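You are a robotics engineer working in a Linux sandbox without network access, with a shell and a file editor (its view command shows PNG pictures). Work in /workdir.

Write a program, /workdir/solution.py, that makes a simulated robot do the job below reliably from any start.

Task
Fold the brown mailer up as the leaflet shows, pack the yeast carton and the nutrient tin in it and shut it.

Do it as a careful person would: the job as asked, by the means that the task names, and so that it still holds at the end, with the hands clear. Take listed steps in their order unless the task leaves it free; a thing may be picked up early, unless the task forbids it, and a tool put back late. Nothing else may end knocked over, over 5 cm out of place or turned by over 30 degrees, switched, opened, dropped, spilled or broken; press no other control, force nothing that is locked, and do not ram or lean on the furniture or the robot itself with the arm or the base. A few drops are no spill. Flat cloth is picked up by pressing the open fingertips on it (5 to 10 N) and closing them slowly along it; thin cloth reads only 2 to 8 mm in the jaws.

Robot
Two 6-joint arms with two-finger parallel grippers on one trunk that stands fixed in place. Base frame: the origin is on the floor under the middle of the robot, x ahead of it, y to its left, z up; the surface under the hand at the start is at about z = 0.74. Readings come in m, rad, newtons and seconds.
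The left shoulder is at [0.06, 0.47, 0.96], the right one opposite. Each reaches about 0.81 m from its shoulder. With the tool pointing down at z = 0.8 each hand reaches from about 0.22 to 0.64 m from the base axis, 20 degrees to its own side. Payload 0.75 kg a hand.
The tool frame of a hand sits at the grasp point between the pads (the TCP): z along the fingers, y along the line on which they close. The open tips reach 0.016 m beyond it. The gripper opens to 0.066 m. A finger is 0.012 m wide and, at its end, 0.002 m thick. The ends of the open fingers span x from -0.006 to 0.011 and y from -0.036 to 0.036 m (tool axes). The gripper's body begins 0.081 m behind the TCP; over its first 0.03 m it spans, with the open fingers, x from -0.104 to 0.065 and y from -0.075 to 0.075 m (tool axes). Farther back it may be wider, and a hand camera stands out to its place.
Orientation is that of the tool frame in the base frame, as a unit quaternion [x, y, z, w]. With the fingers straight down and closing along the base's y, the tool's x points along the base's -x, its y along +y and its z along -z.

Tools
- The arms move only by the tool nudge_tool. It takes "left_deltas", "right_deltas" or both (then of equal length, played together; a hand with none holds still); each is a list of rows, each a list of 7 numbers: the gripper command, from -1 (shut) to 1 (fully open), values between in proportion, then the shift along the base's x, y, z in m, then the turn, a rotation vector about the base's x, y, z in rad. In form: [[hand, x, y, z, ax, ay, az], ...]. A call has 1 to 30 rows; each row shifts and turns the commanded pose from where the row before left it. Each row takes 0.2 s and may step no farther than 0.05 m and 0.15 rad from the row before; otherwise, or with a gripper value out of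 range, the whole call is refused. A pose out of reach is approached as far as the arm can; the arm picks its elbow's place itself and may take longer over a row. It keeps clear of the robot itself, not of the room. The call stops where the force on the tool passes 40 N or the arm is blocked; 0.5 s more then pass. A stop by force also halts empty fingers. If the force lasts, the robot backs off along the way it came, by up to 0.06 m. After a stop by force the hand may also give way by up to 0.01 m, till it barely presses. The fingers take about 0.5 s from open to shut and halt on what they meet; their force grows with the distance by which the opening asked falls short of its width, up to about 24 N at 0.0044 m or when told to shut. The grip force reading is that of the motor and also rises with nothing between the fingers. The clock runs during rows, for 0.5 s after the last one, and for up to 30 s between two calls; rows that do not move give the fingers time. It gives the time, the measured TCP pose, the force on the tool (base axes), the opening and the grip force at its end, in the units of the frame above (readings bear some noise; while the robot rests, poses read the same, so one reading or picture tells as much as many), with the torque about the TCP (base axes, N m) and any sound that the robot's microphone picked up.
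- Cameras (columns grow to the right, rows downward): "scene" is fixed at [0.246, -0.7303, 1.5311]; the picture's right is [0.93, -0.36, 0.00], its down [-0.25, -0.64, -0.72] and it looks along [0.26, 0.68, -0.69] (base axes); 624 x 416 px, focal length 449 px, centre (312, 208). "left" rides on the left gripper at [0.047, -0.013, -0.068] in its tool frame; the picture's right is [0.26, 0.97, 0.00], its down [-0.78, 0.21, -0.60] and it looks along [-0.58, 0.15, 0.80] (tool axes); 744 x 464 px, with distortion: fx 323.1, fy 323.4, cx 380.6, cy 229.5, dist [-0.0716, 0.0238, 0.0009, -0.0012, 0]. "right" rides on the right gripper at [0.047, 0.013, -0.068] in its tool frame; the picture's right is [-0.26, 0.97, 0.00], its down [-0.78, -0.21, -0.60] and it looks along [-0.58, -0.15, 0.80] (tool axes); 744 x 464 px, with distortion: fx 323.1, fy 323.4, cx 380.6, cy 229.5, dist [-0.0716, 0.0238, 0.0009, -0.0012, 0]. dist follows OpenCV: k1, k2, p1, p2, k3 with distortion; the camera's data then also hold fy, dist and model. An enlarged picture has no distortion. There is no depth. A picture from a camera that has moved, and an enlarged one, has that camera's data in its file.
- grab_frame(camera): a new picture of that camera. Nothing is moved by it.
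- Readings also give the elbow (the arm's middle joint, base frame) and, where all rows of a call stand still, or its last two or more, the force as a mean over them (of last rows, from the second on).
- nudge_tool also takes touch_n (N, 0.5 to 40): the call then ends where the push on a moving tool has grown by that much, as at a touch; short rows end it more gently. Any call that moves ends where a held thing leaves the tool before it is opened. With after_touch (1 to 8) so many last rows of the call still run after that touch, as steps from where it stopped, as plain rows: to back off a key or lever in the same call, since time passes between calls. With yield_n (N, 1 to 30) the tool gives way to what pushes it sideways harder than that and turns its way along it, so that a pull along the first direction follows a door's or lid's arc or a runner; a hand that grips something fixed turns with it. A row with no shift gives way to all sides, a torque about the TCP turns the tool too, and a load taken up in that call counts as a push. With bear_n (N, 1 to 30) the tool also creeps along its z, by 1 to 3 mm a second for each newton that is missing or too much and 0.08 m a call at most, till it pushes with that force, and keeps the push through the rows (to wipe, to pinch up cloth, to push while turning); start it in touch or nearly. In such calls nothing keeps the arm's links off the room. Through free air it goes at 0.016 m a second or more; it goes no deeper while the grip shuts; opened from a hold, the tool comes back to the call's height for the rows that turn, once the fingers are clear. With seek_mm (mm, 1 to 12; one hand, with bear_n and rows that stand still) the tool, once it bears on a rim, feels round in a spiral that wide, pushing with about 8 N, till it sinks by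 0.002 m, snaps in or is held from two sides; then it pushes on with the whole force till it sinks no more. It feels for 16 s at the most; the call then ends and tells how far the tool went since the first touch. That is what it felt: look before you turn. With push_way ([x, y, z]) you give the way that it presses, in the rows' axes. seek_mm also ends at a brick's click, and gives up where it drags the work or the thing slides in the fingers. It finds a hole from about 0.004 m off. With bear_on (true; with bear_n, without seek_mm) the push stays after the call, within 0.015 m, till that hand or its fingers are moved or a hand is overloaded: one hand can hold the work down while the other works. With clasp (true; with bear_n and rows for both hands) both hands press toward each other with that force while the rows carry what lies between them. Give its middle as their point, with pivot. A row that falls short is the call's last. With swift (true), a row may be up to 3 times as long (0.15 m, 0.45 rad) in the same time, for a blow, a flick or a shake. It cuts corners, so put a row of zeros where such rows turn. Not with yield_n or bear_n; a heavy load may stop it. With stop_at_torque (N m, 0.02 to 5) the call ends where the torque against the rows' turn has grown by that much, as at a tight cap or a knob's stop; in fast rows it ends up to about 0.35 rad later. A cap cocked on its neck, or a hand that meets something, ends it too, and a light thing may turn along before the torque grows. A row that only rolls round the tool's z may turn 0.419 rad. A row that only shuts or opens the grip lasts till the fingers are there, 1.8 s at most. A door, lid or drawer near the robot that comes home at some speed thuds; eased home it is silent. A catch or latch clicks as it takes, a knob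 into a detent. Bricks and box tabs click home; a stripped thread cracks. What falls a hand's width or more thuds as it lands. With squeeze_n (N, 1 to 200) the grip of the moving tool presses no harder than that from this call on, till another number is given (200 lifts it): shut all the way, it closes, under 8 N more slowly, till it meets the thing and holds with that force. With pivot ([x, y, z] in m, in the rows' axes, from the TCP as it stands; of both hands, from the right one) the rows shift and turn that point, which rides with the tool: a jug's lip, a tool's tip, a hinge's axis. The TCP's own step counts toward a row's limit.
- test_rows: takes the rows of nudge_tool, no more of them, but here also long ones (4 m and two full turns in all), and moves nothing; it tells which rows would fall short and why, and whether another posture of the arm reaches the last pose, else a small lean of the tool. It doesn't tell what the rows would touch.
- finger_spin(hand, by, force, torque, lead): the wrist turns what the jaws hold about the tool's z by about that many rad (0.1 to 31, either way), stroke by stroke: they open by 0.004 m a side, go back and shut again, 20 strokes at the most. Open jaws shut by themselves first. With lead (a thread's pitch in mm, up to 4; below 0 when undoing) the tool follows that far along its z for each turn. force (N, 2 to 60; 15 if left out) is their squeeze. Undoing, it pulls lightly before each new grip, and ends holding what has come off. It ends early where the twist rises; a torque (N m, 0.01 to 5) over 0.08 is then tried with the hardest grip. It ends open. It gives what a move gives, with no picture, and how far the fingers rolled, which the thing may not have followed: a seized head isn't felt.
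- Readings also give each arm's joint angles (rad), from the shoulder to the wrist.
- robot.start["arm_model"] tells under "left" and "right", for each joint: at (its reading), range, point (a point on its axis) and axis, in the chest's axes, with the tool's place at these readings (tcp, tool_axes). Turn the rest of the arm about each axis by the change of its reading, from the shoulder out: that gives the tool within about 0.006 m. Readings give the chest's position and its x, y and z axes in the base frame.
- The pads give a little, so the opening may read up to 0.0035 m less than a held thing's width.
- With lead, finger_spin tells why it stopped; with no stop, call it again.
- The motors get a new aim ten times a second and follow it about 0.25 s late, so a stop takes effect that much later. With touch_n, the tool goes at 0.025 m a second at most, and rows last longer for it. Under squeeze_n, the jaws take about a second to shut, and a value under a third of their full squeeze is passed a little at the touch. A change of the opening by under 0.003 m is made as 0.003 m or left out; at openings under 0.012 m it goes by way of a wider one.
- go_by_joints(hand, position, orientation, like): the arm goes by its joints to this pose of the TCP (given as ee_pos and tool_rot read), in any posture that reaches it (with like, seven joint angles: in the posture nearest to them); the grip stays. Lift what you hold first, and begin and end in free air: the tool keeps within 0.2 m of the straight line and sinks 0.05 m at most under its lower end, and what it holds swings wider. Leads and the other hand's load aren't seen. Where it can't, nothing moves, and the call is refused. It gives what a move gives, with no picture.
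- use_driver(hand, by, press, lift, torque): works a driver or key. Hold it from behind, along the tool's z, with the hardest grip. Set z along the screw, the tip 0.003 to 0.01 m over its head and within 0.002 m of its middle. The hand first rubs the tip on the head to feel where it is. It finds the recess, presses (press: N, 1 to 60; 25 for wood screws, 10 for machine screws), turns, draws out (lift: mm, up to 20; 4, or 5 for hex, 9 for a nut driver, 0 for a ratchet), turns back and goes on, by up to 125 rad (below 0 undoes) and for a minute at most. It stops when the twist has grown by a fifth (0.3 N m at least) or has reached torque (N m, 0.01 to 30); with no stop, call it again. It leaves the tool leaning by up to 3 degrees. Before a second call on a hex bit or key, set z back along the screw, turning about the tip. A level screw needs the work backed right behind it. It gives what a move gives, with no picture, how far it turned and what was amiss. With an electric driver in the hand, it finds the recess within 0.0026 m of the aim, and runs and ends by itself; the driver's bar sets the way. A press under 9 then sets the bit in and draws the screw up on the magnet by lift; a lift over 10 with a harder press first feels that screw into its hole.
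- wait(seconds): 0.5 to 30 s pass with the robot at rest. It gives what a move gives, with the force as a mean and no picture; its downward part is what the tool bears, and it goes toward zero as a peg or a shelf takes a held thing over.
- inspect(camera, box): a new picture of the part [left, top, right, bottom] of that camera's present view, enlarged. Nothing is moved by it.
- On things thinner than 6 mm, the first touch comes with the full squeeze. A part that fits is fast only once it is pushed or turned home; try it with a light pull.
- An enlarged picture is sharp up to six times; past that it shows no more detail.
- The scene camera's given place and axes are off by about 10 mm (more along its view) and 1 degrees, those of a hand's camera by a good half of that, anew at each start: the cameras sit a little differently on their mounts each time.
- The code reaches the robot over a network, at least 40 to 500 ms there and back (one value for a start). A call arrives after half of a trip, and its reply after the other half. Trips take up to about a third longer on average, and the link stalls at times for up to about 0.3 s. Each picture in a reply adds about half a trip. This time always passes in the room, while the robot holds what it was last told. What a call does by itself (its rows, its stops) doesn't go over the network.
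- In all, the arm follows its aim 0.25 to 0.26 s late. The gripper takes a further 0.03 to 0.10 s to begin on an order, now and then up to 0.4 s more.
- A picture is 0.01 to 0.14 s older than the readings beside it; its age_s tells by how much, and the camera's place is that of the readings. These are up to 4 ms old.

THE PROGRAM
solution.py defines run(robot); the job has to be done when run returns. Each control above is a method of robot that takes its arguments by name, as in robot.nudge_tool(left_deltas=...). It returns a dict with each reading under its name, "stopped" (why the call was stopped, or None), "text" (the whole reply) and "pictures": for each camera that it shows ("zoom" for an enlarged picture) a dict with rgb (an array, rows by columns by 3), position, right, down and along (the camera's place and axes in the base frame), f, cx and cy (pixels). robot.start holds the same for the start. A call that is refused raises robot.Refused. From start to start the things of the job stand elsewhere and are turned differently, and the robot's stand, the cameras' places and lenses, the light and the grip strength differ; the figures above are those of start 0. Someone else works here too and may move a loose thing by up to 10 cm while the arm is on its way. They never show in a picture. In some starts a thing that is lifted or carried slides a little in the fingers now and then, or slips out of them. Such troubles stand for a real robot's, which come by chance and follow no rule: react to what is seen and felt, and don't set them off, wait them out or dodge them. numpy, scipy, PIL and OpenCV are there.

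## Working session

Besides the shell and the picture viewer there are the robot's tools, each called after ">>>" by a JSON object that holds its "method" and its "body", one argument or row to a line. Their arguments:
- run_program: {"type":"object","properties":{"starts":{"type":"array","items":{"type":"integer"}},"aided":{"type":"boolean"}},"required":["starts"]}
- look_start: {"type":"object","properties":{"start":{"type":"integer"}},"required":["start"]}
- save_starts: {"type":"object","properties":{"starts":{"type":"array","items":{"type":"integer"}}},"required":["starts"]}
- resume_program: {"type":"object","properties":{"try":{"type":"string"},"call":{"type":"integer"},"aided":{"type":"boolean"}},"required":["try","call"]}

Start 0 reads:
time: 0.0
left_ee_pos: [0.3146, 0.1632, 1.0429]
left_tool_rot: [0.0, 1.0, 0.005, -0.004]
left_force: [-0.2, 0.7, -0.2]
left_moment: [0.01, -0.04, -0.03]
left_finger_gap: 0.066
left_finger_force: 0.0
left_joint angles: [0.878, 0.141, 0.0, 1.449, 0.0, 1.566, 0.878]
left_elbow: [0.1251, 0.392, 1.2489]
right_ee_pos: [0.2857, -0.0524, 1.0636]
right_tool_rot: [0.0, 1.0, -0.006, -0.003]
right_force: [-0.1, -0.8, -0.9]
right_moment: [0.06, -0.01, 0.0]
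right_finger_gap: 0.066
right_finger_force: 0.0
right_joint angles: [1.075, 0.445, 0.0, 0.93, 0.0, 1.78, 1.075]
right_elbow: [0.1471, -0.309, 1.2051]
chest position: [-0.0003, 0.0001, 0.9598]
chest axes: [[1.0, 0.0, 0.0], [0.0, 1.0, 0.0], [0.0, 0.0, 1.0]]
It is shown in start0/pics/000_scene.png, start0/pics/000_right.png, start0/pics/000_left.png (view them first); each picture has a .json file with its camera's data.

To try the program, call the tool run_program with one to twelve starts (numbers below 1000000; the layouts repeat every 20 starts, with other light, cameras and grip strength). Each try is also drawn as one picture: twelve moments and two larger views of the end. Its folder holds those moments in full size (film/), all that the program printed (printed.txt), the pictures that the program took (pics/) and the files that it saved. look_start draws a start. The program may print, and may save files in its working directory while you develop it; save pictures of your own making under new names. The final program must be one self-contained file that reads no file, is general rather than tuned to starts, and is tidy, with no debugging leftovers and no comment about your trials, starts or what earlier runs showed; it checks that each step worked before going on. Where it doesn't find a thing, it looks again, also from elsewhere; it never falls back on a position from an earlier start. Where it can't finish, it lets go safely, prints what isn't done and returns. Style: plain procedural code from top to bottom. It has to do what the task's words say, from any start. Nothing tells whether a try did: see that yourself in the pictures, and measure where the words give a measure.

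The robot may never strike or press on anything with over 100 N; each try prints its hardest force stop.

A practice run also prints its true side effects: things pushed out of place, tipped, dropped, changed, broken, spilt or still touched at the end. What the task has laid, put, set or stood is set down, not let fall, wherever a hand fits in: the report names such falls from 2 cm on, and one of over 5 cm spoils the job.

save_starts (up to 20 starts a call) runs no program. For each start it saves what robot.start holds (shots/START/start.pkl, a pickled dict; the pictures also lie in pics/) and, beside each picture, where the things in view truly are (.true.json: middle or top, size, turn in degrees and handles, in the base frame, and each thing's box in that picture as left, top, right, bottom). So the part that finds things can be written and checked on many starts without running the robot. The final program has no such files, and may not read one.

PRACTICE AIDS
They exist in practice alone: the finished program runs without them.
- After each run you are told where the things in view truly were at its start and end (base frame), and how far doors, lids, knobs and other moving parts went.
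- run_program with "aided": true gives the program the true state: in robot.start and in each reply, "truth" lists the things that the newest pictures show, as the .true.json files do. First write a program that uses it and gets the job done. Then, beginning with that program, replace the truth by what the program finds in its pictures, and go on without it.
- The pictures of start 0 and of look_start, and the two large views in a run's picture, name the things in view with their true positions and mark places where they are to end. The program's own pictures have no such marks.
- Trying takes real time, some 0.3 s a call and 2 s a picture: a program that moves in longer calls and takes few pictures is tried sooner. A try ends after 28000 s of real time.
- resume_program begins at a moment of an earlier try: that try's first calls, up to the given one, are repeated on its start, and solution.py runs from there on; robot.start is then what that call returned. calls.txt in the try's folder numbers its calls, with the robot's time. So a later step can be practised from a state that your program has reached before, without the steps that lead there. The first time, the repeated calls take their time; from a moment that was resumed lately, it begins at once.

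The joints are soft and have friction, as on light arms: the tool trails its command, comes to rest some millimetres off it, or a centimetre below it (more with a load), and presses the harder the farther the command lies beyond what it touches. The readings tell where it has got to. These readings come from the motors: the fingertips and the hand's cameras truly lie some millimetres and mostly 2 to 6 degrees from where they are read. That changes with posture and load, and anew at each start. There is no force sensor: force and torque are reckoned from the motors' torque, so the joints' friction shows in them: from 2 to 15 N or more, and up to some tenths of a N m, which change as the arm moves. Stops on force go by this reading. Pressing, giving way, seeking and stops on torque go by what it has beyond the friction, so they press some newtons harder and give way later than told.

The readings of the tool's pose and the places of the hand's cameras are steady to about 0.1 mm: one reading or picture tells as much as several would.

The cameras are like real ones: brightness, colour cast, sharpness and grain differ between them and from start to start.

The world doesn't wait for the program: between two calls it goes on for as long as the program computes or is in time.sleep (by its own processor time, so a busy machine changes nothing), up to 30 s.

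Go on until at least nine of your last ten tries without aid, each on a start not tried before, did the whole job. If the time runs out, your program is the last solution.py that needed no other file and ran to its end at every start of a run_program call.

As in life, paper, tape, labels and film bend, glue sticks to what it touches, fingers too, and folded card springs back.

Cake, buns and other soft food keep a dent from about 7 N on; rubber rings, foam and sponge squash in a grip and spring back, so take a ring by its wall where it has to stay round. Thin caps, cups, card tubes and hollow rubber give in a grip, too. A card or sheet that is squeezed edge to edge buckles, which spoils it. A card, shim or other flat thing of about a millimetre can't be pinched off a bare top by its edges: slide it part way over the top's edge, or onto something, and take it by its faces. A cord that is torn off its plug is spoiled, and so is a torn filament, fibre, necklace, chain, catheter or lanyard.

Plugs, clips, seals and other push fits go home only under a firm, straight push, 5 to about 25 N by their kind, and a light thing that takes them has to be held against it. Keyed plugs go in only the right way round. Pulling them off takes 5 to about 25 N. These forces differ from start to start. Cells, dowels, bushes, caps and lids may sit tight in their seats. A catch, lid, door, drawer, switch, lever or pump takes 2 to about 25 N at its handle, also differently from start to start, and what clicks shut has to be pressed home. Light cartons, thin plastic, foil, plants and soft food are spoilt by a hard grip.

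```bash
cd /workdir; ls -laR . | head -50; cat start0/pics/*.json; nproc; free -g; python3 -c "import cv2, numpy, scipy; print(cv2.__version__, numpy.__version__, scipy.__version__)"
```

```text
.:
total 16
drwxr-xr-x  4 agent agent 4096 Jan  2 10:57 .
drwxr-xr-x 22 root  root  4096 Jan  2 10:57 ..
drwxr-xr-x  2 agent agent 4096 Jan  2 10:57 pics
drwxr-xr-x  3 agent agent 4096 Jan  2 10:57 start0

./pics:
total 8
drwxr-xr-x 2 agent agent 4096 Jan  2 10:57 .
drwxr-xr-x 4 agent agent 4096 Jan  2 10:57 ..

./start0:
total 12
drwxr-xr-x 3 agent agent 4096 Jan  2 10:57 .
drwxr-xr-x 4 agent agent 4096 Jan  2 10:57 ..
drwxr-xr-x 2 agent agent 4096 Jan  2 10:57 pics

./start0/pics:
total 1304
drwxr-xr-x 2 agent agent   4096 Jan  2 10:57 .
drwxr-xr-x 3 agent agent   4096 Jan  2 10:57 ..
-rw-r--r-- 1 agent agent    277 Jan  1  1970 000_left.json
-rw-r--r-- 1 agent agent 399374 Jan  1  1970 000_left.png
-rw-r--r-- 1 agent agent    274 Jan  1  1970 000_right.json
-rw-r--r-- 1 agent agent 519004 Jan  1  1970 000_right.png
-rw-r--r-- 1 agent agent    197 Jan  1  1970 000_scene.json
-rw-r--r-- 1 agent agent 390562 Jan  1  1970 000_scene.png
{"position": [0.2674, 0.1502, 1.1112], "right": [-0.2562, 0.9665, 0.0105], "down": [0.7798, 0.2002, 0.5932], "along": [0.5713, 0.1602, -0.8049], "f": 323.1, "cx": 380.6, "cy": 229.5, "fy": 323.4, "dist": [-0.0716, 0.0238, 0.0009, -0.0012, 0], "model": "radial", "age_s": 0.028}{"position": [0.24, -0.04, 1.1313], "right": [0.2559, 0.9665, -0.0148], "down": [0.7787, -0.197, 0.5958], "along": [0.5729, -0.164, -0.8031], "f": 323.1, "cx": 380.6, "cy": 229.5, "fy": 323.4, "dist": [-0.0716, 0.0238, 0.0009, -0.0012, 0], "model": "radial", "age_s": 0.034}{"position": [0.246, -0.7303, 1.5311], "right": [0.9327, -0.3606, 0.0], "down": [-0.2487, -0.6434, -0.724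], "along": [0.2611, 0.6753, -0.6898], "f": 449.2, "cx": 312.0, "cy": 208.0, "age_s": 0.078}2
               total        used        free      shared  buff/cache   available
Mem:               3           0           3           0           0           3
Swap:              0           0           0
4.12.0 2.3.5 1.16.1
```

View /workdir/start0/pics/000_scene.png

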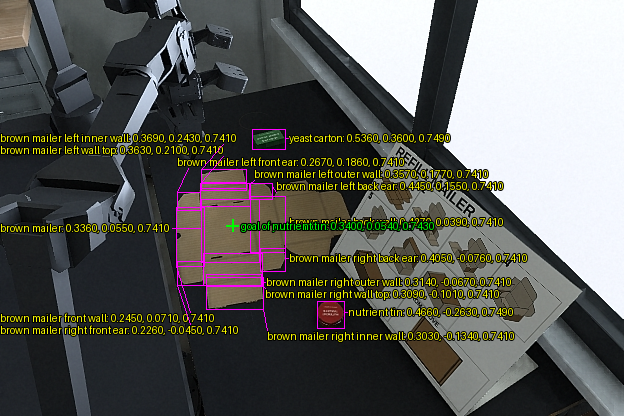

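View /workdir/start0/pics/000_right.png

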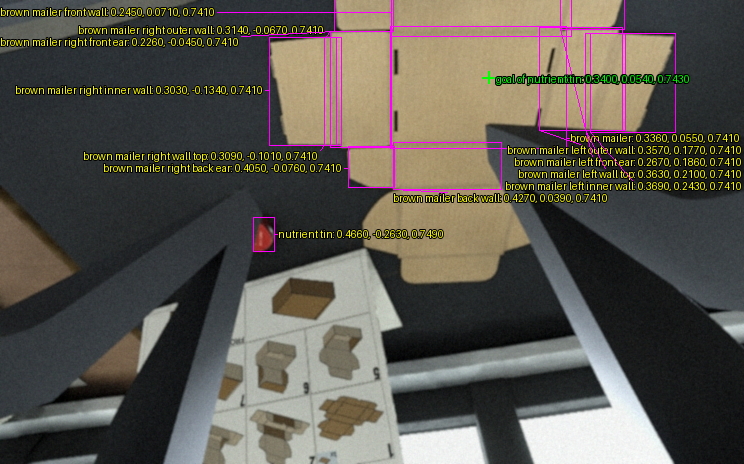

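View /workdir/start0/pics/000_left.png

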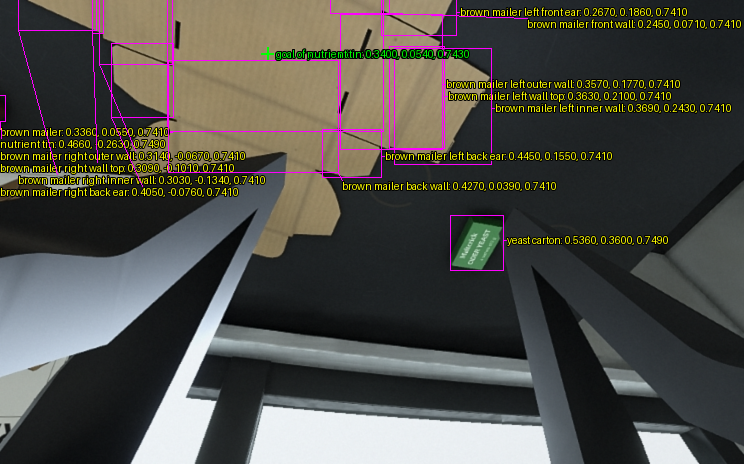

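>>> {"method": "save_starts", "body": {
  "starts": [0,1,2,3,4,5,6,7,8,9,10,11,12,13,14,15,16,17,18,19]
}}

```text
shots/0: start.pkl, pics/000_scene.true.json, pics/000_right.true.json, pics/000_left.true.json
shots/1: start.pkl, pics/000_scene.true.json, pics/000_right.true.json, pics/000_left.true.json
shots/2: start.pkl, pics/000_scene.true.json, pics/000_right.true.json, pics/000_left.true.json
shots/3: start.pkl, pics/000_scene.true.json, pics/000_right.true.json, pics/000_left.true.json
shots/4: start.pkl, pics/000_scene.true.json, pics/000_right.true.json, pics/000_left.true.json
shots/5: start.pkl, pics/000_scene.true.json, pics/000_right.true.json, pics/000_left.true.json
shots/6: start.pkl, pics/000_scene.true.json, pics/000_right.true.json, pics/000_left.true.json
shots/7: start.pkl, pics/000_scene.true.json, pics/000_right.true.json, pics/000_left.true.json
shots/8: start.pkl, pics/000_scene.true.json, pics/000_right.true.json, pics/000_left.true.json
shots/9: start.pkl, pics/000_scene.true.json, pics/000_right.true.json, pics/000_left.true.json
shots/10: start.pkl, pics/000_scene.true.json, pics/000_right.true.json, pics/000_left.true.json
shots/11: start.pkl, pics/000_scene.true.json, pics/000_right.true.json, pics/000_left.true.json
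shots/12: start.pkl, pics/000_scene.true.json, pics/000_right.true.json, pics/000_left.true.json
shots/13: start.pkl, pics/000_scene.true.json, pics/000_right.true.json, pics/000_left.true.json
shots/14: start.pkl, pics/000_scene.true.json, pics/000_right.true.json, pics/000_left.true.json
shots/15: start.pkl, pics/000_scene.true.json, pics/000_right.true.json, pics/000_left.true.json
shots/16: start.pkl, pics/000_scene.true.json, pics/000_right.true.json, pics/000_left.true.json
shots/17: start.pkl, pics/000_scene.true.json, pics/000_right.true.json, pics/000_left.true.json
shots/18: start.pkl, pics/000_scene.true.json, pics/000_right.true.json, pics/000_left.true.json
shots/19: start.pkl, pics/000_scene.true.json, pics/000_right.true.json, pics/000_left.true.json
```

```bash
cd /workdir; ls -R shots | head -30; cat shots/0/pics/*scene*.true.json; python3 -c "
import pickle
d=pickle.load(open('shots/0/start.pkl','rb'))
for k,v in d.items():
    if k!='pictures': print(k, v)
"
```

```text
shots:
0
1
10
11
12
13
14
15
16
17
18
19
2
3
4
5
6
7
8
9

shots/0:
pics
start.pkl

shots/0/pics:
000_left.json
000_left.png
000_left.true.json
{"time_s": 0.0, "things": [{"name": "brown mailer", "centre": [0.336, 0.055, 0.741], "size": [0.186, 0.123, 0.003], "yaw": -100.0, "tilt": 0, "foot_top_z": [0.74, 0.743], "box": [201, 199, 259, 262]}, {"name": "yeast carton", "centre": [0.536, 0.36, 0.749], "size": [0.085, 0.05, 0.018], "yaw": -179.0, "tilt": 0, "foot_top_z": [0.74, 0.758], "box": [252, 129, 285, 149]}, {"name": "brown mailer inside", "top": [0.34, 0.054, 0.743], "size": [0.142, 0.096], "yaw": -100.0}, {"name": "nutrient tin", "centre": [0.466, -0.263, 0.749], "size": [0.052, 0.052, 0.019], "yaw": 156.0, "tilt": 0, "foot_top_z": [0.74, 0.759], "box": [317, 301, 344, 328]}, {"name":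 "brown mailer left outer wall", "centre": [0.357, 0.177, 0.741], "moves": "turns", "axis": [0.99, -0.17, 0.0], "pivot": [0.352, 0.147, 0.741], "now": 0.0, "shut_open": [90.0, 0.0], "box": [200, 183, 250, 206]}, {"name": "brown mailer left front ear", "centre": [0.267, 0.186, 0.741], "handles": [[0.274, 0.207, 0.741]], "moves": "turns", "axis": [0.99, -0.17, 0.0], "pivot": [0.26, 0.159, 0.741], "now": -0.0, "shut_open": [90.0, 0.0], "box": [177, 192, 200, 210]}, {"name": "brown mailer left wall top", "centre": [0.363, 0.21, 0.741], "moves": "turns", "axis": [0.99, -0.17, 0.0], "pivot": [0.362, 0.207, 0.741], "now": 0.0, "shut_open": [90.0, 0.0], "box": [201, 182, 246, 190]}, {"name": "brown mailer left inner wall", "centre": [0.369, 0.243, 0.741], "handles": [[0.373, 0.265, 0.741]], "moves": "turns", "axis": [0.99, -0.17, 0.0], "pivot": [0.364, 0.213, 0.741], "now": 0.0, "shut_open": [90.0, 0.0], "box": [201, 169, 246, 188]}, {"name": "brown mailer front wall", "centre": [0.245, 0.071, 0.741], "moves": "turns", "axis": [0.17, 0.99, 0.0], "pivot": [0.275, 0.065, 0.741], "now": 0.0, "shut_open": [90.0, 0.0], "box": [176, 207, 204, 266]}, {"name": "brown mailer left back ear", "centre": [0.445, 0.155, 0.741], "handles": [[0.445, 0.177, 0.741]], "moves": "turns", "axis": [0.99, -0.17, 0.0], "pivot": [0.443, 0.127, 0.741], "now": 0.0, "shut_open": [90.0, 0.0], "box": [249, 183, 272, 199]}, {"name": "brown mailer right outer wall", "centre": [0.314, -0.067, 0.741], "moves": "turns", "axis": [-0.99, 0.17, 0.0], "pivot": [0.32, -0.037, 0.741], "now": 0.0, "shut_open": [90.0, 0.0], "box": [203, 253, 262, 285]}, {"name": "brown mailer right front ear", "centre": [0.226, -0.045, 0.741], "handles": [[0.226, -0.068, 0.741]], "moves": "turns", "axis": [-0.99, 0.17, 0.0], "pivot": [0.229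, -0.018, 0.741], "now": -0.0, "shut_open": [90.0, 0.0], "box": [177, 261, 203, 285]}, {"name": "brown mailer right wall top", "centre": [0.309, -0.101, 0.741], "moves": "turns", "axis": [-0.99, 0.17, 0.0], "pivot": [0.309, -0.097, 0.741], "now": 0.0, "shut_open": [90.0, 0.0], "box": [206, 274, 261, 286]}, {"name": "brown mailer right inner wall", "centre": [0.303, -0.134, 0.741], "handles": [[0.299, -0.155, 0.741]], "moves": "turns", "axis": [-0.99, 0.17, 0.0], "pivot": [0.308, -0.104, 0.741], "now": 0.0, "shut_open": [90.0, 0.0], "box": [206, 277, 263, 309]}, {"name": "brown mailer back wall", "centre": [0.427, 0.039, 0.741], "moves": "turns", "axis": [-0.17, -0.99, 0.0], "pivot": [0.396, 0.044, 0.741], "now": -0.0, "shut_open": [90.0, 0.0], "box": [250, 196, 285, 252]}, {"name": "brown mailer right back ear", "centre": [0.405, -0.076, 0.741], "handles": [[0.397, -0.098, 0.741]], "moves": "turns", "axis": [-0.99, 0.17, 0.0], "pivot": [0.412, -0.05, 0.741], "now": 0.0, "shut_open": [90.0, 0.0], "box": [260, 248, 285, 271]}]}stopped None
text time: 0.0
left_ee_pos: [0.3146, 0.1632, 1.0429]
left_tool_rot: [0.0, 1.0, 0.005, -0.004]
left_force: [-0.2, 0.7, -0.2]
left_moment: [0.01, -0.04, -0.03]
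left_finger_gap: 0.066
left_finger_force: 0.0
left_joint angles: [0.878, 0.141, 0.0, 1.449, 0.0, 1.566, 0.878]
left_elbow: [0.1251, 0.392, 1.2489]
right_ee_pos: [0.2857, -0.0524, 1.0636]
right_tool_rot: [0.0, 1.0, -0.006, -0.003]
right_force: [-0.1, -0.8, -0.9]
right_moment: [0.06, -0.01, 0.0]
right_finger_gap: 0.066
right_finger_force: 0.0
right_joint angles: [1.075, 0.445, 0.0, 0.93, 0.0, 1.78, 1.075]
right_elbow: [0.1471, -0.309, 1.2051]
chest position: [-0.0003, 0.0001, 0.9598]
chest axes: [[1.0, 0.0, 0.0], [0.0, 1.0, 0.0], [0.0, 0.0, 1.0]]
time 0.0
left_ee_pos [0.3146, 0.1632, 1.0429]
left_tool_rot [0.0, 1.0, 0.005, -0.004]
left_force [-0.2, 0.7, -0.2]
left_moment [0.01, -0.04, -0.03]
left_finger_gap 0.066
left_finger_force 0.0
left_joint angles [0.878, 0.141, 0.0, 1.449, 0.0, 1.566, 0.878]
left_elbow [0.1251, 0.392, 1.2489]
right_ee_pos [0.2857, -0.0524, 1.0636]
right_tool_rot [0.0, 1.0, -0.006, -0.003]
right_force [-0.1, -0.8, -0.9]
right_moment [0.06, -0.01, 0.0]
right_finger_gap 0.066
right_finger_force 0.0
right_joint angles [1.075, 0.445, 0.0, 0.93, 0.0, 1.78, 1.075]
right_elbow [0.1471, -0.309, 1.2051]
chest position [-0.0003, 0.0001, 0.9598]
chest axes [[1.0, 0.0, 0.0], [0.0, 1.0, 0.0], [0.0, 0.0, 1.0]]
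arm_model {'left': {'at': [0.87825, 0.1419, 0.0, 1.44793, 0.0, 1.56504, 0.87738], 'range': [[-3.05433, 3.05433], [-1.81514, 1.22173], [0.0, 0.0], [0.03491, 3.10669], [-3.05433, 3.05433], [-1.8326, 2.19911], [-3.05433, 3.05433]], 'point': [[0.06, 0.47, -0.0481], [0.06, 0.47, 0.0], [0.06, 0.47, 0.0], [0.1247, 0.392, 0.2886], [0.2524, 0.2381, 0.2848], [0.3162, 0.1611, 0.2829], [0.3154, 0.1622, 0.1781]], 'axis': [[0.0, 0.0, -1.0], [0.7696, 0.6385, 0.0], [0.0, 0.0, 0.0], [0.7696, 0.6385, 0.0], [-0.6384, 0.7695, 0.019], [0.7696, 0.6385, 0.0001], [0.0084, -0.0102, 0.9999]], 'slides': [False, False, False, False, False, False, False], 'tcp': [0.3146, 0.1632, 0.0831], 'tool_axes': [[-1.0, 0.0, 0.0076], [0.0001, 0.9999, 0.0102], [-0.0076, 0.0102, -0.9999]]}, 'right': {'at': [1.07547, 0.44576, 0.0, 0.93009, -0.00035, 1.78024, 1.07512], 'range': [[-3.05433, 3.05433], [-1.81514, 1.22173], [0.0, 0.0], [0.03491, 3.10669], [-3.05433, 3.05433], [-1.8326, 2.19911], [-3.05433, 3.05433]], 'point': [[0.06, -0.47, -0.048], [0.06, -0.47, 0.0], [0.06, -0.47, 0.0], [0.147, -0.3089, 0.245], [0.2403, -0.1363, 0.2837], [0.2869, -0.05, 0.3031], [0.2862, -0.0513, 0.1984]], 'axis': [[0.0, 0.0, 1.0], [-0.8798, 0.4753, 0.0], [0.0, 0.0, 0.0], [-0.8798, 0.4753, 0.0], [0.4663, 0.8632, 0.1937], [-0.8798, 0.4754, -0.0003], [-0.0066, -0.0129, -0.9999]], 'slides': [False, False, False, False, False, False, False], 'tcp': [0.2857, -0.0525, 0.1034], 'tool_axes': [[-1.0, 0.0006, 0.0058], [0.0005, 0.9999, -0.0129], [-0.0058, -0.0129, -0.9999]]}}
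```

```bash
cd /workdir; cat > tools_sheet.py <<'E'
import sys
from PIL import Image, ImageDraw
def sheet(files, out, cols=3, w=None, labels=None):
    ims=[Image.open(f).convert('RGB') for f in files]
    if w: ims=[i.resize((w,int(i.height*w/i.width)),Image.LANCZOS) for i in ims]
    W=max(i.width for i in ims);H=max(i.height for i in ims)
    rows=(len(ims)+cols-1)//cols
    S=Image.new('RGB',(W*cols,H*rows))
    d=ImageDraw.Draw(S)
    for k,i in enumerate(ims):
        S.paste(i,((k%cols)*W,(k//cols)*H))
        d.text(((k%cols)*W+3,(k//cols)*H+3),labels[k] if labels else '/'.join(files[k].split('/')[-3:]),fill=(255,255,0))
    S.save(out)
if __name__=='__main__':
    sheet(sys.argv[4:],sys.argv[1],int(sys.argv[2]),int(sys.argv[3]) or None)
E
mkdir -p v; python3 tools_sheet.py v/s1.png 3 0 shots/{0,1,2,3,4,5,6,7,8}/pics/000_scene.png
python3 - <<'E'
import json,glob
for s in range(20):
    T={}
    for f in glob.glob(f'shots/{s}/pics/*.true.json'):
        for t in json.load(open(f))['things']: T[t['name']]=t
    print(s,[ (n[:7],T[n].get('centre'),T[n].get('size'),T[n].get('yaw')) for n in T if not n.startswith('brown mailer ')])
    print('    ',json.load(open(f'shots/{s}/pics/000_scene.json'))['position'], [n for n in T if 'lid' in n or 'tuck' in n])
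E
```

```text
0 [('brown m', [0.336, 0.055, 0.741], [0.186, 0.123, 0.003], -100.0), ('yeast c', [0.536, 0.36, 0.749], [0.085, 0.05, 0.018], -179.0), ('nutrien', [0.466, -0.263, 0.749], [0.052, 0.052, 0.019], 156.0)]
     [0.246, -0.7303, 1.5311] []
1 [('brown m', [0.279, -0.092, 0.741], [0.186, 0.123, 0.003], -114.0), ('yeast c', [0.313, 0.242, 0.749], [0.085, 0.05, 0.018], 77.0), ('nutrien', [0.228, -0.406, 0.749], [0.052, 0.052, 0.019], 31.0), ('mailer ', [0.579, -0.51, 0.873], [0.42, 0.193, 0.265], -83.0)]
     [-0.264, -1.0283, 2.3248] ['brown mailer right lid wing', 'brown mailer tuck flap', 'brown mailer lid', 'brown mailer left lid wing']
2 [('brown m', [0.333, -0.048, 0.741], [0.186, 0.123, 0.003], -52.0), ('yeast c', [0.574, 0.276, 0.749], [0.085, 0.05, 0.018], -111.0), ('nutrien', [0.333, -0.323, 0.749], [0.052, 0.052, 0.019], 21.0)]
     [0.0792, -0.8222, 1.4906] ['brown mailer left lid wing', 'brown mailer lid']
3 [('brown m', [0.274, 0.115, 0.741], [0.186, 0.123, 0.003], -101.0), ('yeast c', [0.348, 0.427, 0.749], [0.085, 0.05, 0.018], 105.0), ('nutrien', [0.296, -0.227, 0.749], [0.052, 0.052, 0.019], -146.0)]
     [-0.0049, -0.7282, 1.9719] ['brown mailer right lid wing', 'brown mailer left lid wing']
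4 [('brown m', [0.342, 0.004, 0.741], [0.186, 0.123, 0.003], -65.0), ('yeast c', [0.375, 0.361, 0.749], [0.085, 0.05, 0.018], -29.0), ('nutrien', [0.36, -0.313, 0.749], [0.052, 0.052, 0.019], 98.0)]
     [-0.0753, -0.6952, 1.9294] []
5 [('brown m', [0.332, 0.095, 0.741], [0.186, 0.123, 0.003], -88.0), ('yeast c', [0.532, 0.331, 0.749], [0.085, 0.05, 0.018], -99.0), ('nutrien', [0.427, -0.234, 0.749], [0.052, 0.052, 0.019], 111.0)]
     [0.1049, 0.9127, 1.689] ['brown mailer left lid wing', 'brown mailer lid']
6 [('brown m', [0.327, -0.086, 0.741], [0.186, 0.123, 0.003], -90.0), ('yeast c', [0.403, 0.198, 0.749], [0.085, 0.05, 0.018], 10.0), ('nutrien', [0.498, -0.334, 0.749], [0.052, 0.052, 0.019], -38.0)]
     [0.0477, -0.9413, 1.3798] ['brown mailer right lid wing', 'brown mailer left lid wing']
7 [('brown m', [0.268, 0.021, 0.741], [0.186, 0.123, 0.003], -63.0), ('yeast c', [0.405, 0.316, 0.749], [0.085, 0.05, 0.018], 141.0), ('nutrien', [0.317, -0.276, 0.749], [0.052, 0.052, 0.019], 7.0)]
     [0.1339, -1.1286, 1.705] ['brown mailer left lid wing', 'brown mailer tuck flap', 'brown mailer lid', 'brown mailer right lid wing']
8 [('brown m', [0.305, -0.081, 0.741], [0.186, 0.123, 0.003], -76.0), ('yeast c', [0.403, 0.32, 0.749], [0.085, 0.05, 0.018], -151.0), ('nutrien', [0.398, -0.376, 0.749], [0.052, 0.052, 0.019], -137.0)]
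     [0.0875, -0.9661, 1.2311] ['brown mailer left lid wing']
9 [('brown m', [0.287, 0.046, 0.741], [0.186, 0.123, 0.003], -92.0), ('yeast c', [0.367, 0.333, 0.749], [0.085, 0.05, 0.018], -162.0), ('nutrien', [0.39, -0.392, 0.749], [0.052, 0.052, 0.019], 67.0)]
     [0.2389, -0.844, 1.4079] ['brown mailer left lid wing']
10 [('brown m', [0.269, 0.001, 0.741], [0.186, 0.123, 0.003], -89.0), ('yeast c', [0.428, 0.313, 0.749], [0.085, 0.05, 0.018], -61.0), ('nutrien', [0.35, -0.369, 0.749], [0.052, 0.052, 0.019], -141.0), ('mailer ', [0.613, -0.349, 0.873], [0.42, 0.193, 0.265], -80.0)]
     [0.1171, -0.8373, 1.4591] ['brown mailer right lid wing']
11 [('brown m', [0.368, 0.081, 0.741], [0.186, 0.123, 0.003], -47.0), ('yeast c', [0.334, 0.341, 0.749], [0.085, 0.05, 0.018], -50.0), ('nutrien', [0.303, -0.418, 0.749], [0.052, 0.052, 0.019], 170.0)]
     [0.2276, -0.9949, 1.154] ['brown mailer left lid wing', 'brown mailer lid', 'brown mailer tuck flap', 'brown mailer right lid wing']
12 [('brown m', [0.354, 0.1, 0.741], [0.186, 0.123, 0.003], -75.0), ('yeast c', [0.458, 0.348, 0.749], [0.085, 0.05, 0.018], -28.0), ('nutrien', [0.407, -0.218, 0.749], [0.052, 0.052, 0.019], 122.0)]
     [-0.6408, -0.8572, 1.9337] ['brown mailer left lid wing']
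13 [('brown m', [0.277, -0.053, 0.741], [0.186, 0.123, 0.003], -82.0), ('yeast c', [0.363, 0.313, 0.749], [0.085, 0.05, 0.018], 116.0), ('nutrien', [0.371, -0.415, 0.749], [0.052, 0.052, 0.019], -22.0)]
     [0.1394, -0.7922, 1.5066] ['brown mailer left lid wing', 'brown mailer lid']
14 [('brown m', [0.334, -0.014, 0.741], [0.186, 0.123, 0.003], -128.0), ('yeast c', [0.358, 0.333, 0.749], [0.085, 0.05, 0.018], -114.0), ('nutrien', [0.465, -0.308, 0.749], [0.052, 0.052, 0.019], -55.0)]
     [-0.4956, -0.6883, 1.7399] ['brown mailer right lid wing', 'brown mailer lid']
15 [('brown m', [0.3, 0.035, 0.741], [0.186, 0.123, 0.003], -92.0), ('yeast c', [0.483, 0.268, 0.749], [0.085, 0.05, 0.018], -31.0), ('nutrien', [0.393, -0.273, 0.749], [0.052, 0.052, 0.019], 162.0)]
     [0.2013, -0.8889, 1.3805] ['brown mailer right lid wing', 'brown mailer lid']
16 [('brown m', [0.328, -0.085, 0.741], [0.186, 0.123, 0.003], -74.0), ('yeast c', [0.287, 0.336, 0.749], [0.085, 0.05, 0.018], -42.0), ('nutrien', [0.215, -0.342, 0.749], [0.052, 0.052, 0.019], -116.0)]
     [-0.1259, 0.4552, 1.6227] ['brown mailer left lid wing']
17 [('brown m', [0.288, 0.029, 0.741], [0.186, 0.123, 0.003], -72.0), ('yeast c', [0.343, 0.436, 0.749], [0.085, 0.05, 0.018], 56.0), ('nutrien', [0.469, -0.165, 0.749], [0.052, 0.052, 0.019], -50.0)]
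     [0.1575, -0.8336, 1.4854] ['brown mailer left lid wing', 'brown mailer tuck flap', 'brown mailer lid']
18 [('brown m', [0.313, -0.033, 0.741], [0.186, 0.123, 0.003], -60.0), ('yeast c', [0.396, 0.275, 0.749], [0.085, 0.05, 0.018], 107.0), ('nutrien', [0.278, -0.319, 0.749], [0.052, 0.052, 0.019], -65.0)]
     [0.1879, -0.8713, 1.3926] ['brown mailer left lid wing', 'brown mailer right lid wing']
19 [('brown m', [0.284, -0.024, 0.741], [0.186, 0.123, 0.003], -83.0), ('yeast c', [0.32, 0.316, 0.749], [0.085, 0.05, 0.018], -159.0), ('nutrien', [0.445, -0.204, 0.749], [0.052, 0.052, 0.019], 13.0)]
     [0.1038, -0.8196, 1.4758] ['brown mailer left lid wing', 'brown mailer right lid wing']
```

View /workdir/v/s1.png

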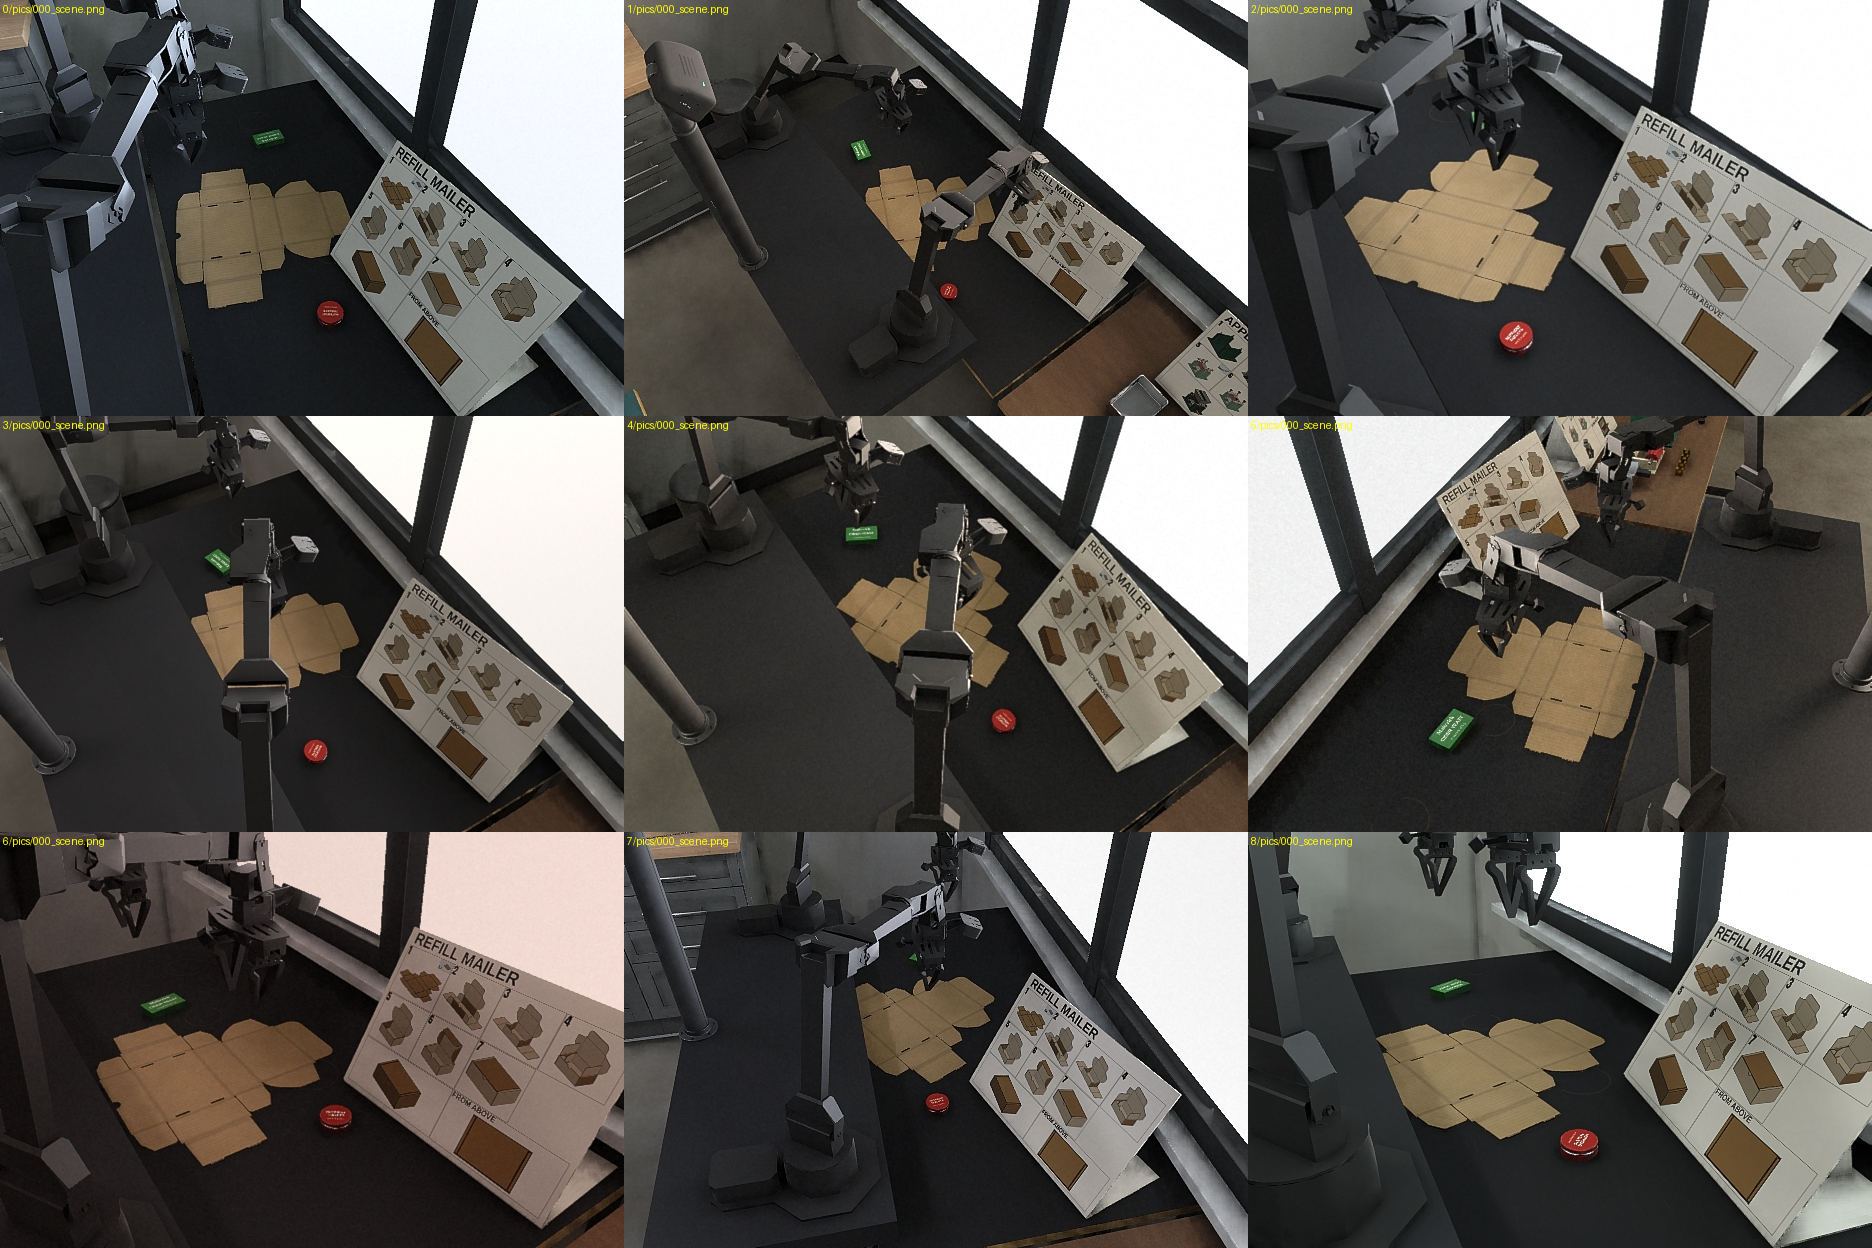

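```bash
cd /workdir; cat > solution.py <<'E'
import numpy as np, json
from PIL import Image
def run(robot):
    print(json.dumps(robot.start.get('truth')))
    for k,b in enumerate([(320,80,624,416),(370,130,470,200),(430,150,530,220),(480,165,580,235),(520,200,624,300),(345,190,445,260),(400,210,500,280),(450,235,550,305),(340,240,440,310),(410,290,540,400),(90,170,360,340)]):
        r=robot.inspect(camera='scene',box=list(b))
        print(r['text'], r['pictures']['zoom']['rgb'].shape)
E
```

```text
(no output)
```

>>> {"method": "run_program", "body": {
  "starts": [6],
  "aided": true
}}

```text
start 6: the program ran to its end; ended at 3 s after 11 calls; force stops 0; side effects: none; picture: runs/002_start6/film.png
truly, at the start (base frame, m): brown mailer middle [0.327, -0.086, 0.741], turned -90.0 degrees; yeast carton middle [0.403, 0.198, 0.749], turned 10.0 degrees; brown mailer inside top [0.331, -0.086, 0.743], turned -90.0 degrees; nutrient tin middle [0.498, -0.334, 0.749], turned -38.0 degrees; brown mailer left inner wall middle [0.326, 0.105, 0.741], turned to 0.0 degrees (shut 90.0, open 0.0); brown mailer left wall top middle [0.326, 0.072, 0.741], turned to 0.0 degrees (shut 90.0, open 0.0); brown mailer left outer wall middle [0.326, 0.038, 0.741], turned to 0.0 degrees (shut 90.0, open 0.0); brown mailer right inner wall middle [0.328, -0.277, 0.741], turned to 0.0 degrees (shut 90.0, open 0.0); brown mailer right wall top middle [0.327, -0.244, 0.741], turned to 0.0 degrees (shut 90.0, open 0.0); brown mailer left back ear middle [0.417, 0.032, 0.741], turned to 0.0 degrees (shut 90.0, open 0.0); brown mailer right back ear middle [0.418, -0.203, 0.741], turned to 0.0 degrees (shut 90.0, open 0.0); brown mailer right outer wall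 middle [0.327, -0.21, 0.741], turned to 0.0 degrees (shut 90.0, open 0.0); brown mailer left front ear middle [0.235, 0.031, 0.741], turned to -0.0 degrees (shut 90.0, open 0.0); brown mailer right lid wing middle [0.511, -0.19, 0.741], turned to 0.0 degrees (shut 90.0, open 0.0); brown mailer right front ear middle [0.236, -0.204, 0.741], turned to -0.0 degrees (shut 90.0, open 0.0); brown mailer left lid wing middle [0.51, 0.019, 0.741], turned to 0.0 degrees (shut 90.0, open 0.0)
truly, at the end (base frame, m): brown mailer middle [0.327, -0.086, 0.741], turned -90.0 degrees; yeast carton middle [0.403, 0.198, 0.749], turned 10.0 degrees; brown mailer inside top [0.331, -0.086, 0.743], turned -90.0 degrees; nutrient tin middle [0.498, -0.334, 0.749], turned -38.0 degrees; brown mailer left inner wall middle [0.326, 0.105, 0.741], turned to 0.0 degrees (shut 90.0, open 0.0); brown mailer left wall top middle [0.326, 0.072, 0.741], turned to 0.0 degrees (shut 90.0, open 0.0); brown mailer left outer wall middle [0.326, 0.038, 0.741], turned to 0.0 degrees (shut 90.0, open 0.0); brown mailer right inner wall middle [0.328, -0.277, 0.741], turned to 0.0 degrees (shut 90.0, open 0.0); brown mailer right wall top middle [0.327, -0.244, 0.741], turned to 0.0 degrees (shut 90.0, open 0.0); brown mailer left back ear middle [0.417, 0.032, 0.741], turned to 0.0 degrees (shut 90.0, open 0.0); brown mailer right back ear middle [0.418, -0.203, 0.741], turned to 0.0 degrees (shut 90.0, open 0.0); brown mailer right outer wall middle [0.327, -0.21, 0.741], turned to 0.0 degrees (shut 90.0, open 0.0); brown mailer left front ear middle [0.235, 0.031, 0.741], turned to -0.0 degrees (shut 90.0, open 0.0); brown mailer right lid wing middle [0.511, -0.19, 0.741], turned to 0.0 degrees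 (shut 90.0, open 0.0); brown mailer right front ear middle [0.236, -0.204, 0.741], turned to -0.0 degrees (shut 90.0, open 0.0); brown mailer left lid wing middle [0.51, 0.019, 0.741], turned to 0.0 degrees (shut 90.0, open 0.0)
truly, parts that move: brown mailer left inner wall turns from 90 (shut) to 0 (open) degrees: 0 at the start, 0 to 0 on the way, 0 at the end; brown mailer left wall top turns from 90 (shut) to 0 (open) degrees: 0 at the start, 0 to 0 on the way, 0 at the end; brown mailer left outer wall turns from 90 (shut) to 0 (open) degrees: 0 at the start, 0 to 0 on the way, 0 at the end; brown mailer right inner wall turns from 90 (shut) to 0 (open) degrees: 0 at the start, 0 to 0 on the way, 0 at the end; brown mailer right wall top turns from 90 (shut) to 0 (open) degrees: 0 at the start, 0 to 0 on the way, 0 at the end; brown mailer left back ear turns from 90 (shut) to 0 (open) degrees: 0 at the start, 0 to 0 on the way, 0 at the end; brown mailer right back ear turns from 90 (shut) to 0 (open) degrees: 0 at the start, 0 to 0 on the way, 0 at the end; brown mailer right outer wall turns from 90 (shut) to 0 (open) degrees: 0 at the start, 0 to 0 on the way, 0 at the end
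s": "turns", "axis": [-1.0, 0.0, 0.0], "pivot": [0.327, -0.247, 0.741], "now": 0.0, "shut_open": [90.0, 0.0]}, {"name": "brown mailer right wall top", "centre": [0.327, -0.244, 0.741], "moves": "turns", "axis": [-1.0, 0.0, 0.0], "pivot": [0.327, -0.24, 0.741], "now": 0.0, "shut_open": [90.0, 0.0]}, {"name": "brown mailer left back ear", "centre": [0.417, 0.032, 0.741], "handles": [[0.413, 0.054, 0.741]], "moves": "turns", "axis": [1.0, 0.0, 0.0], "pivot": [0.419, 0.004, 0.741], "now": 0.0, "shut_open": [90.0, 0.0]}, {"name": "brown mailer right back ear", "centre": [0.418, -0.203, 0.741], "handles": [[0.414, -0.225, 0.741]], "moves": "turns", "axis": [-1.0, 0.0, 0.0], "pivot": [0.42, -0.176, 0.741], "now": 0.0, "shut_open": [90.0, 0.0]}, {"name": "brown mailer right outer wall", "centre": [0.327, -0.21, 0.741], "moves": "turns", "axis": [-1.0, 0.0, 0.0], "pivot": [0.327, -0.179, 0.741], "now": 0.0, "shut_open": [90.0, 0.0]}, {"name": "brown mailer left front ear", "centre": [0.235, 0.031, 0.741], "handles": [[0.239, 0.053, 0.741]], "moves": "turns", "axis": [1.0, 0.0, 0.0], "pivot": [0.234, 0.003, 0.741], "now": -0.0, "shut_open": [90.0, 0.0]}, {"name": "brown mailer right lid wing", "centre": [0.511, -0.19, 0.741], "handles": [[0.524, -0.211, 0.741]], "moves": "turns", "axis": [-1.0, 0.0, 0.0], "pivot": [0.508, -0.167, 0.741], "now": 0.0, "shut_open": [90.0, 0.0]}, {"name": "brown mailer right front ear", "centre": [0.236, -0.204, 0.741], "handles": [[0.241, -0.226, 0.741]], "moves": "turns", "axis": [-1.0, 0.0, 0.0], "pivot": [0.234, -0.176, 0.741], "now": -0.0, "shut_open": [90.0, 0.0]}, {"name": "brown mailer left lid wing", "centre": [0.51, 0.019, 0.741], "handles": [[0.523, 0.041, 0.741]], "moves": "turns", "axis": [1.0, 0.0, 0.0], "pivot": [0.507, -0.003, 0.741],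 "now": 0.0, "shut_open": [90.0, 0.0]}]
1.24 times; it has an f, cx and cy of its own (416, 624, 3)
5.94 times; it has an f, cx and cy of its own (416, 624, 3)
5.94 times; it has an f, cx and cy of its own (416, 624, 3)
5.94 times; it has an f, cx and cy of its own (416, 624, 3)
4.16 times; it has an f, cx and cy of its own (416, 624, 3)
5.94 times; it has an f, cx and cy of its own (416, 624, 3)
5.94 times; it has an f, cx and cy of its own (416, 624, 3)
5.94 times; it has an f, cx and cy of its own (416, 624, 3)
5.94 times; it has an f, cx and cy of its own (416, 624, 3)
3.78 times; it has an f, cx and cy of its own (416, 624, 3)
2.31 times; it has an f, cx and cy of its own (416, 624, 3)
```

```bash
cd /workdir; ls runs/002_start6/ runs/002_start6/pics; python3 tools_sheet.py v/s1.png 3 0 runs/002_start6/pics/0{01,02,03,04,05,06,07,08,09,10,11}*.png
```

```text
runs/002_start6/:
calls.txt
film
film.png
pics
printed.txt
solution.py

runs/002_start6/pics:
000_left.json
000_left.png
000_right.json
000_right.png
000_scene.json
000_scene.png
001_zoom.json
001_zoom.png
002_zoom.json
002_zoom.png
003_zoom.json
003_zoom.png
004_zoom.json
004_zoom.png
005_zoom.json
005_zoom.png
006_zoom.json
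006_zoom.png
007_zoom.json
007_zoom.png
008_zoom.json
008_zoom.png
009_zoom.json
009_zoom.png
010_zoom.json
010_zoom.png
011_zoom.json
011_zoom.png
```

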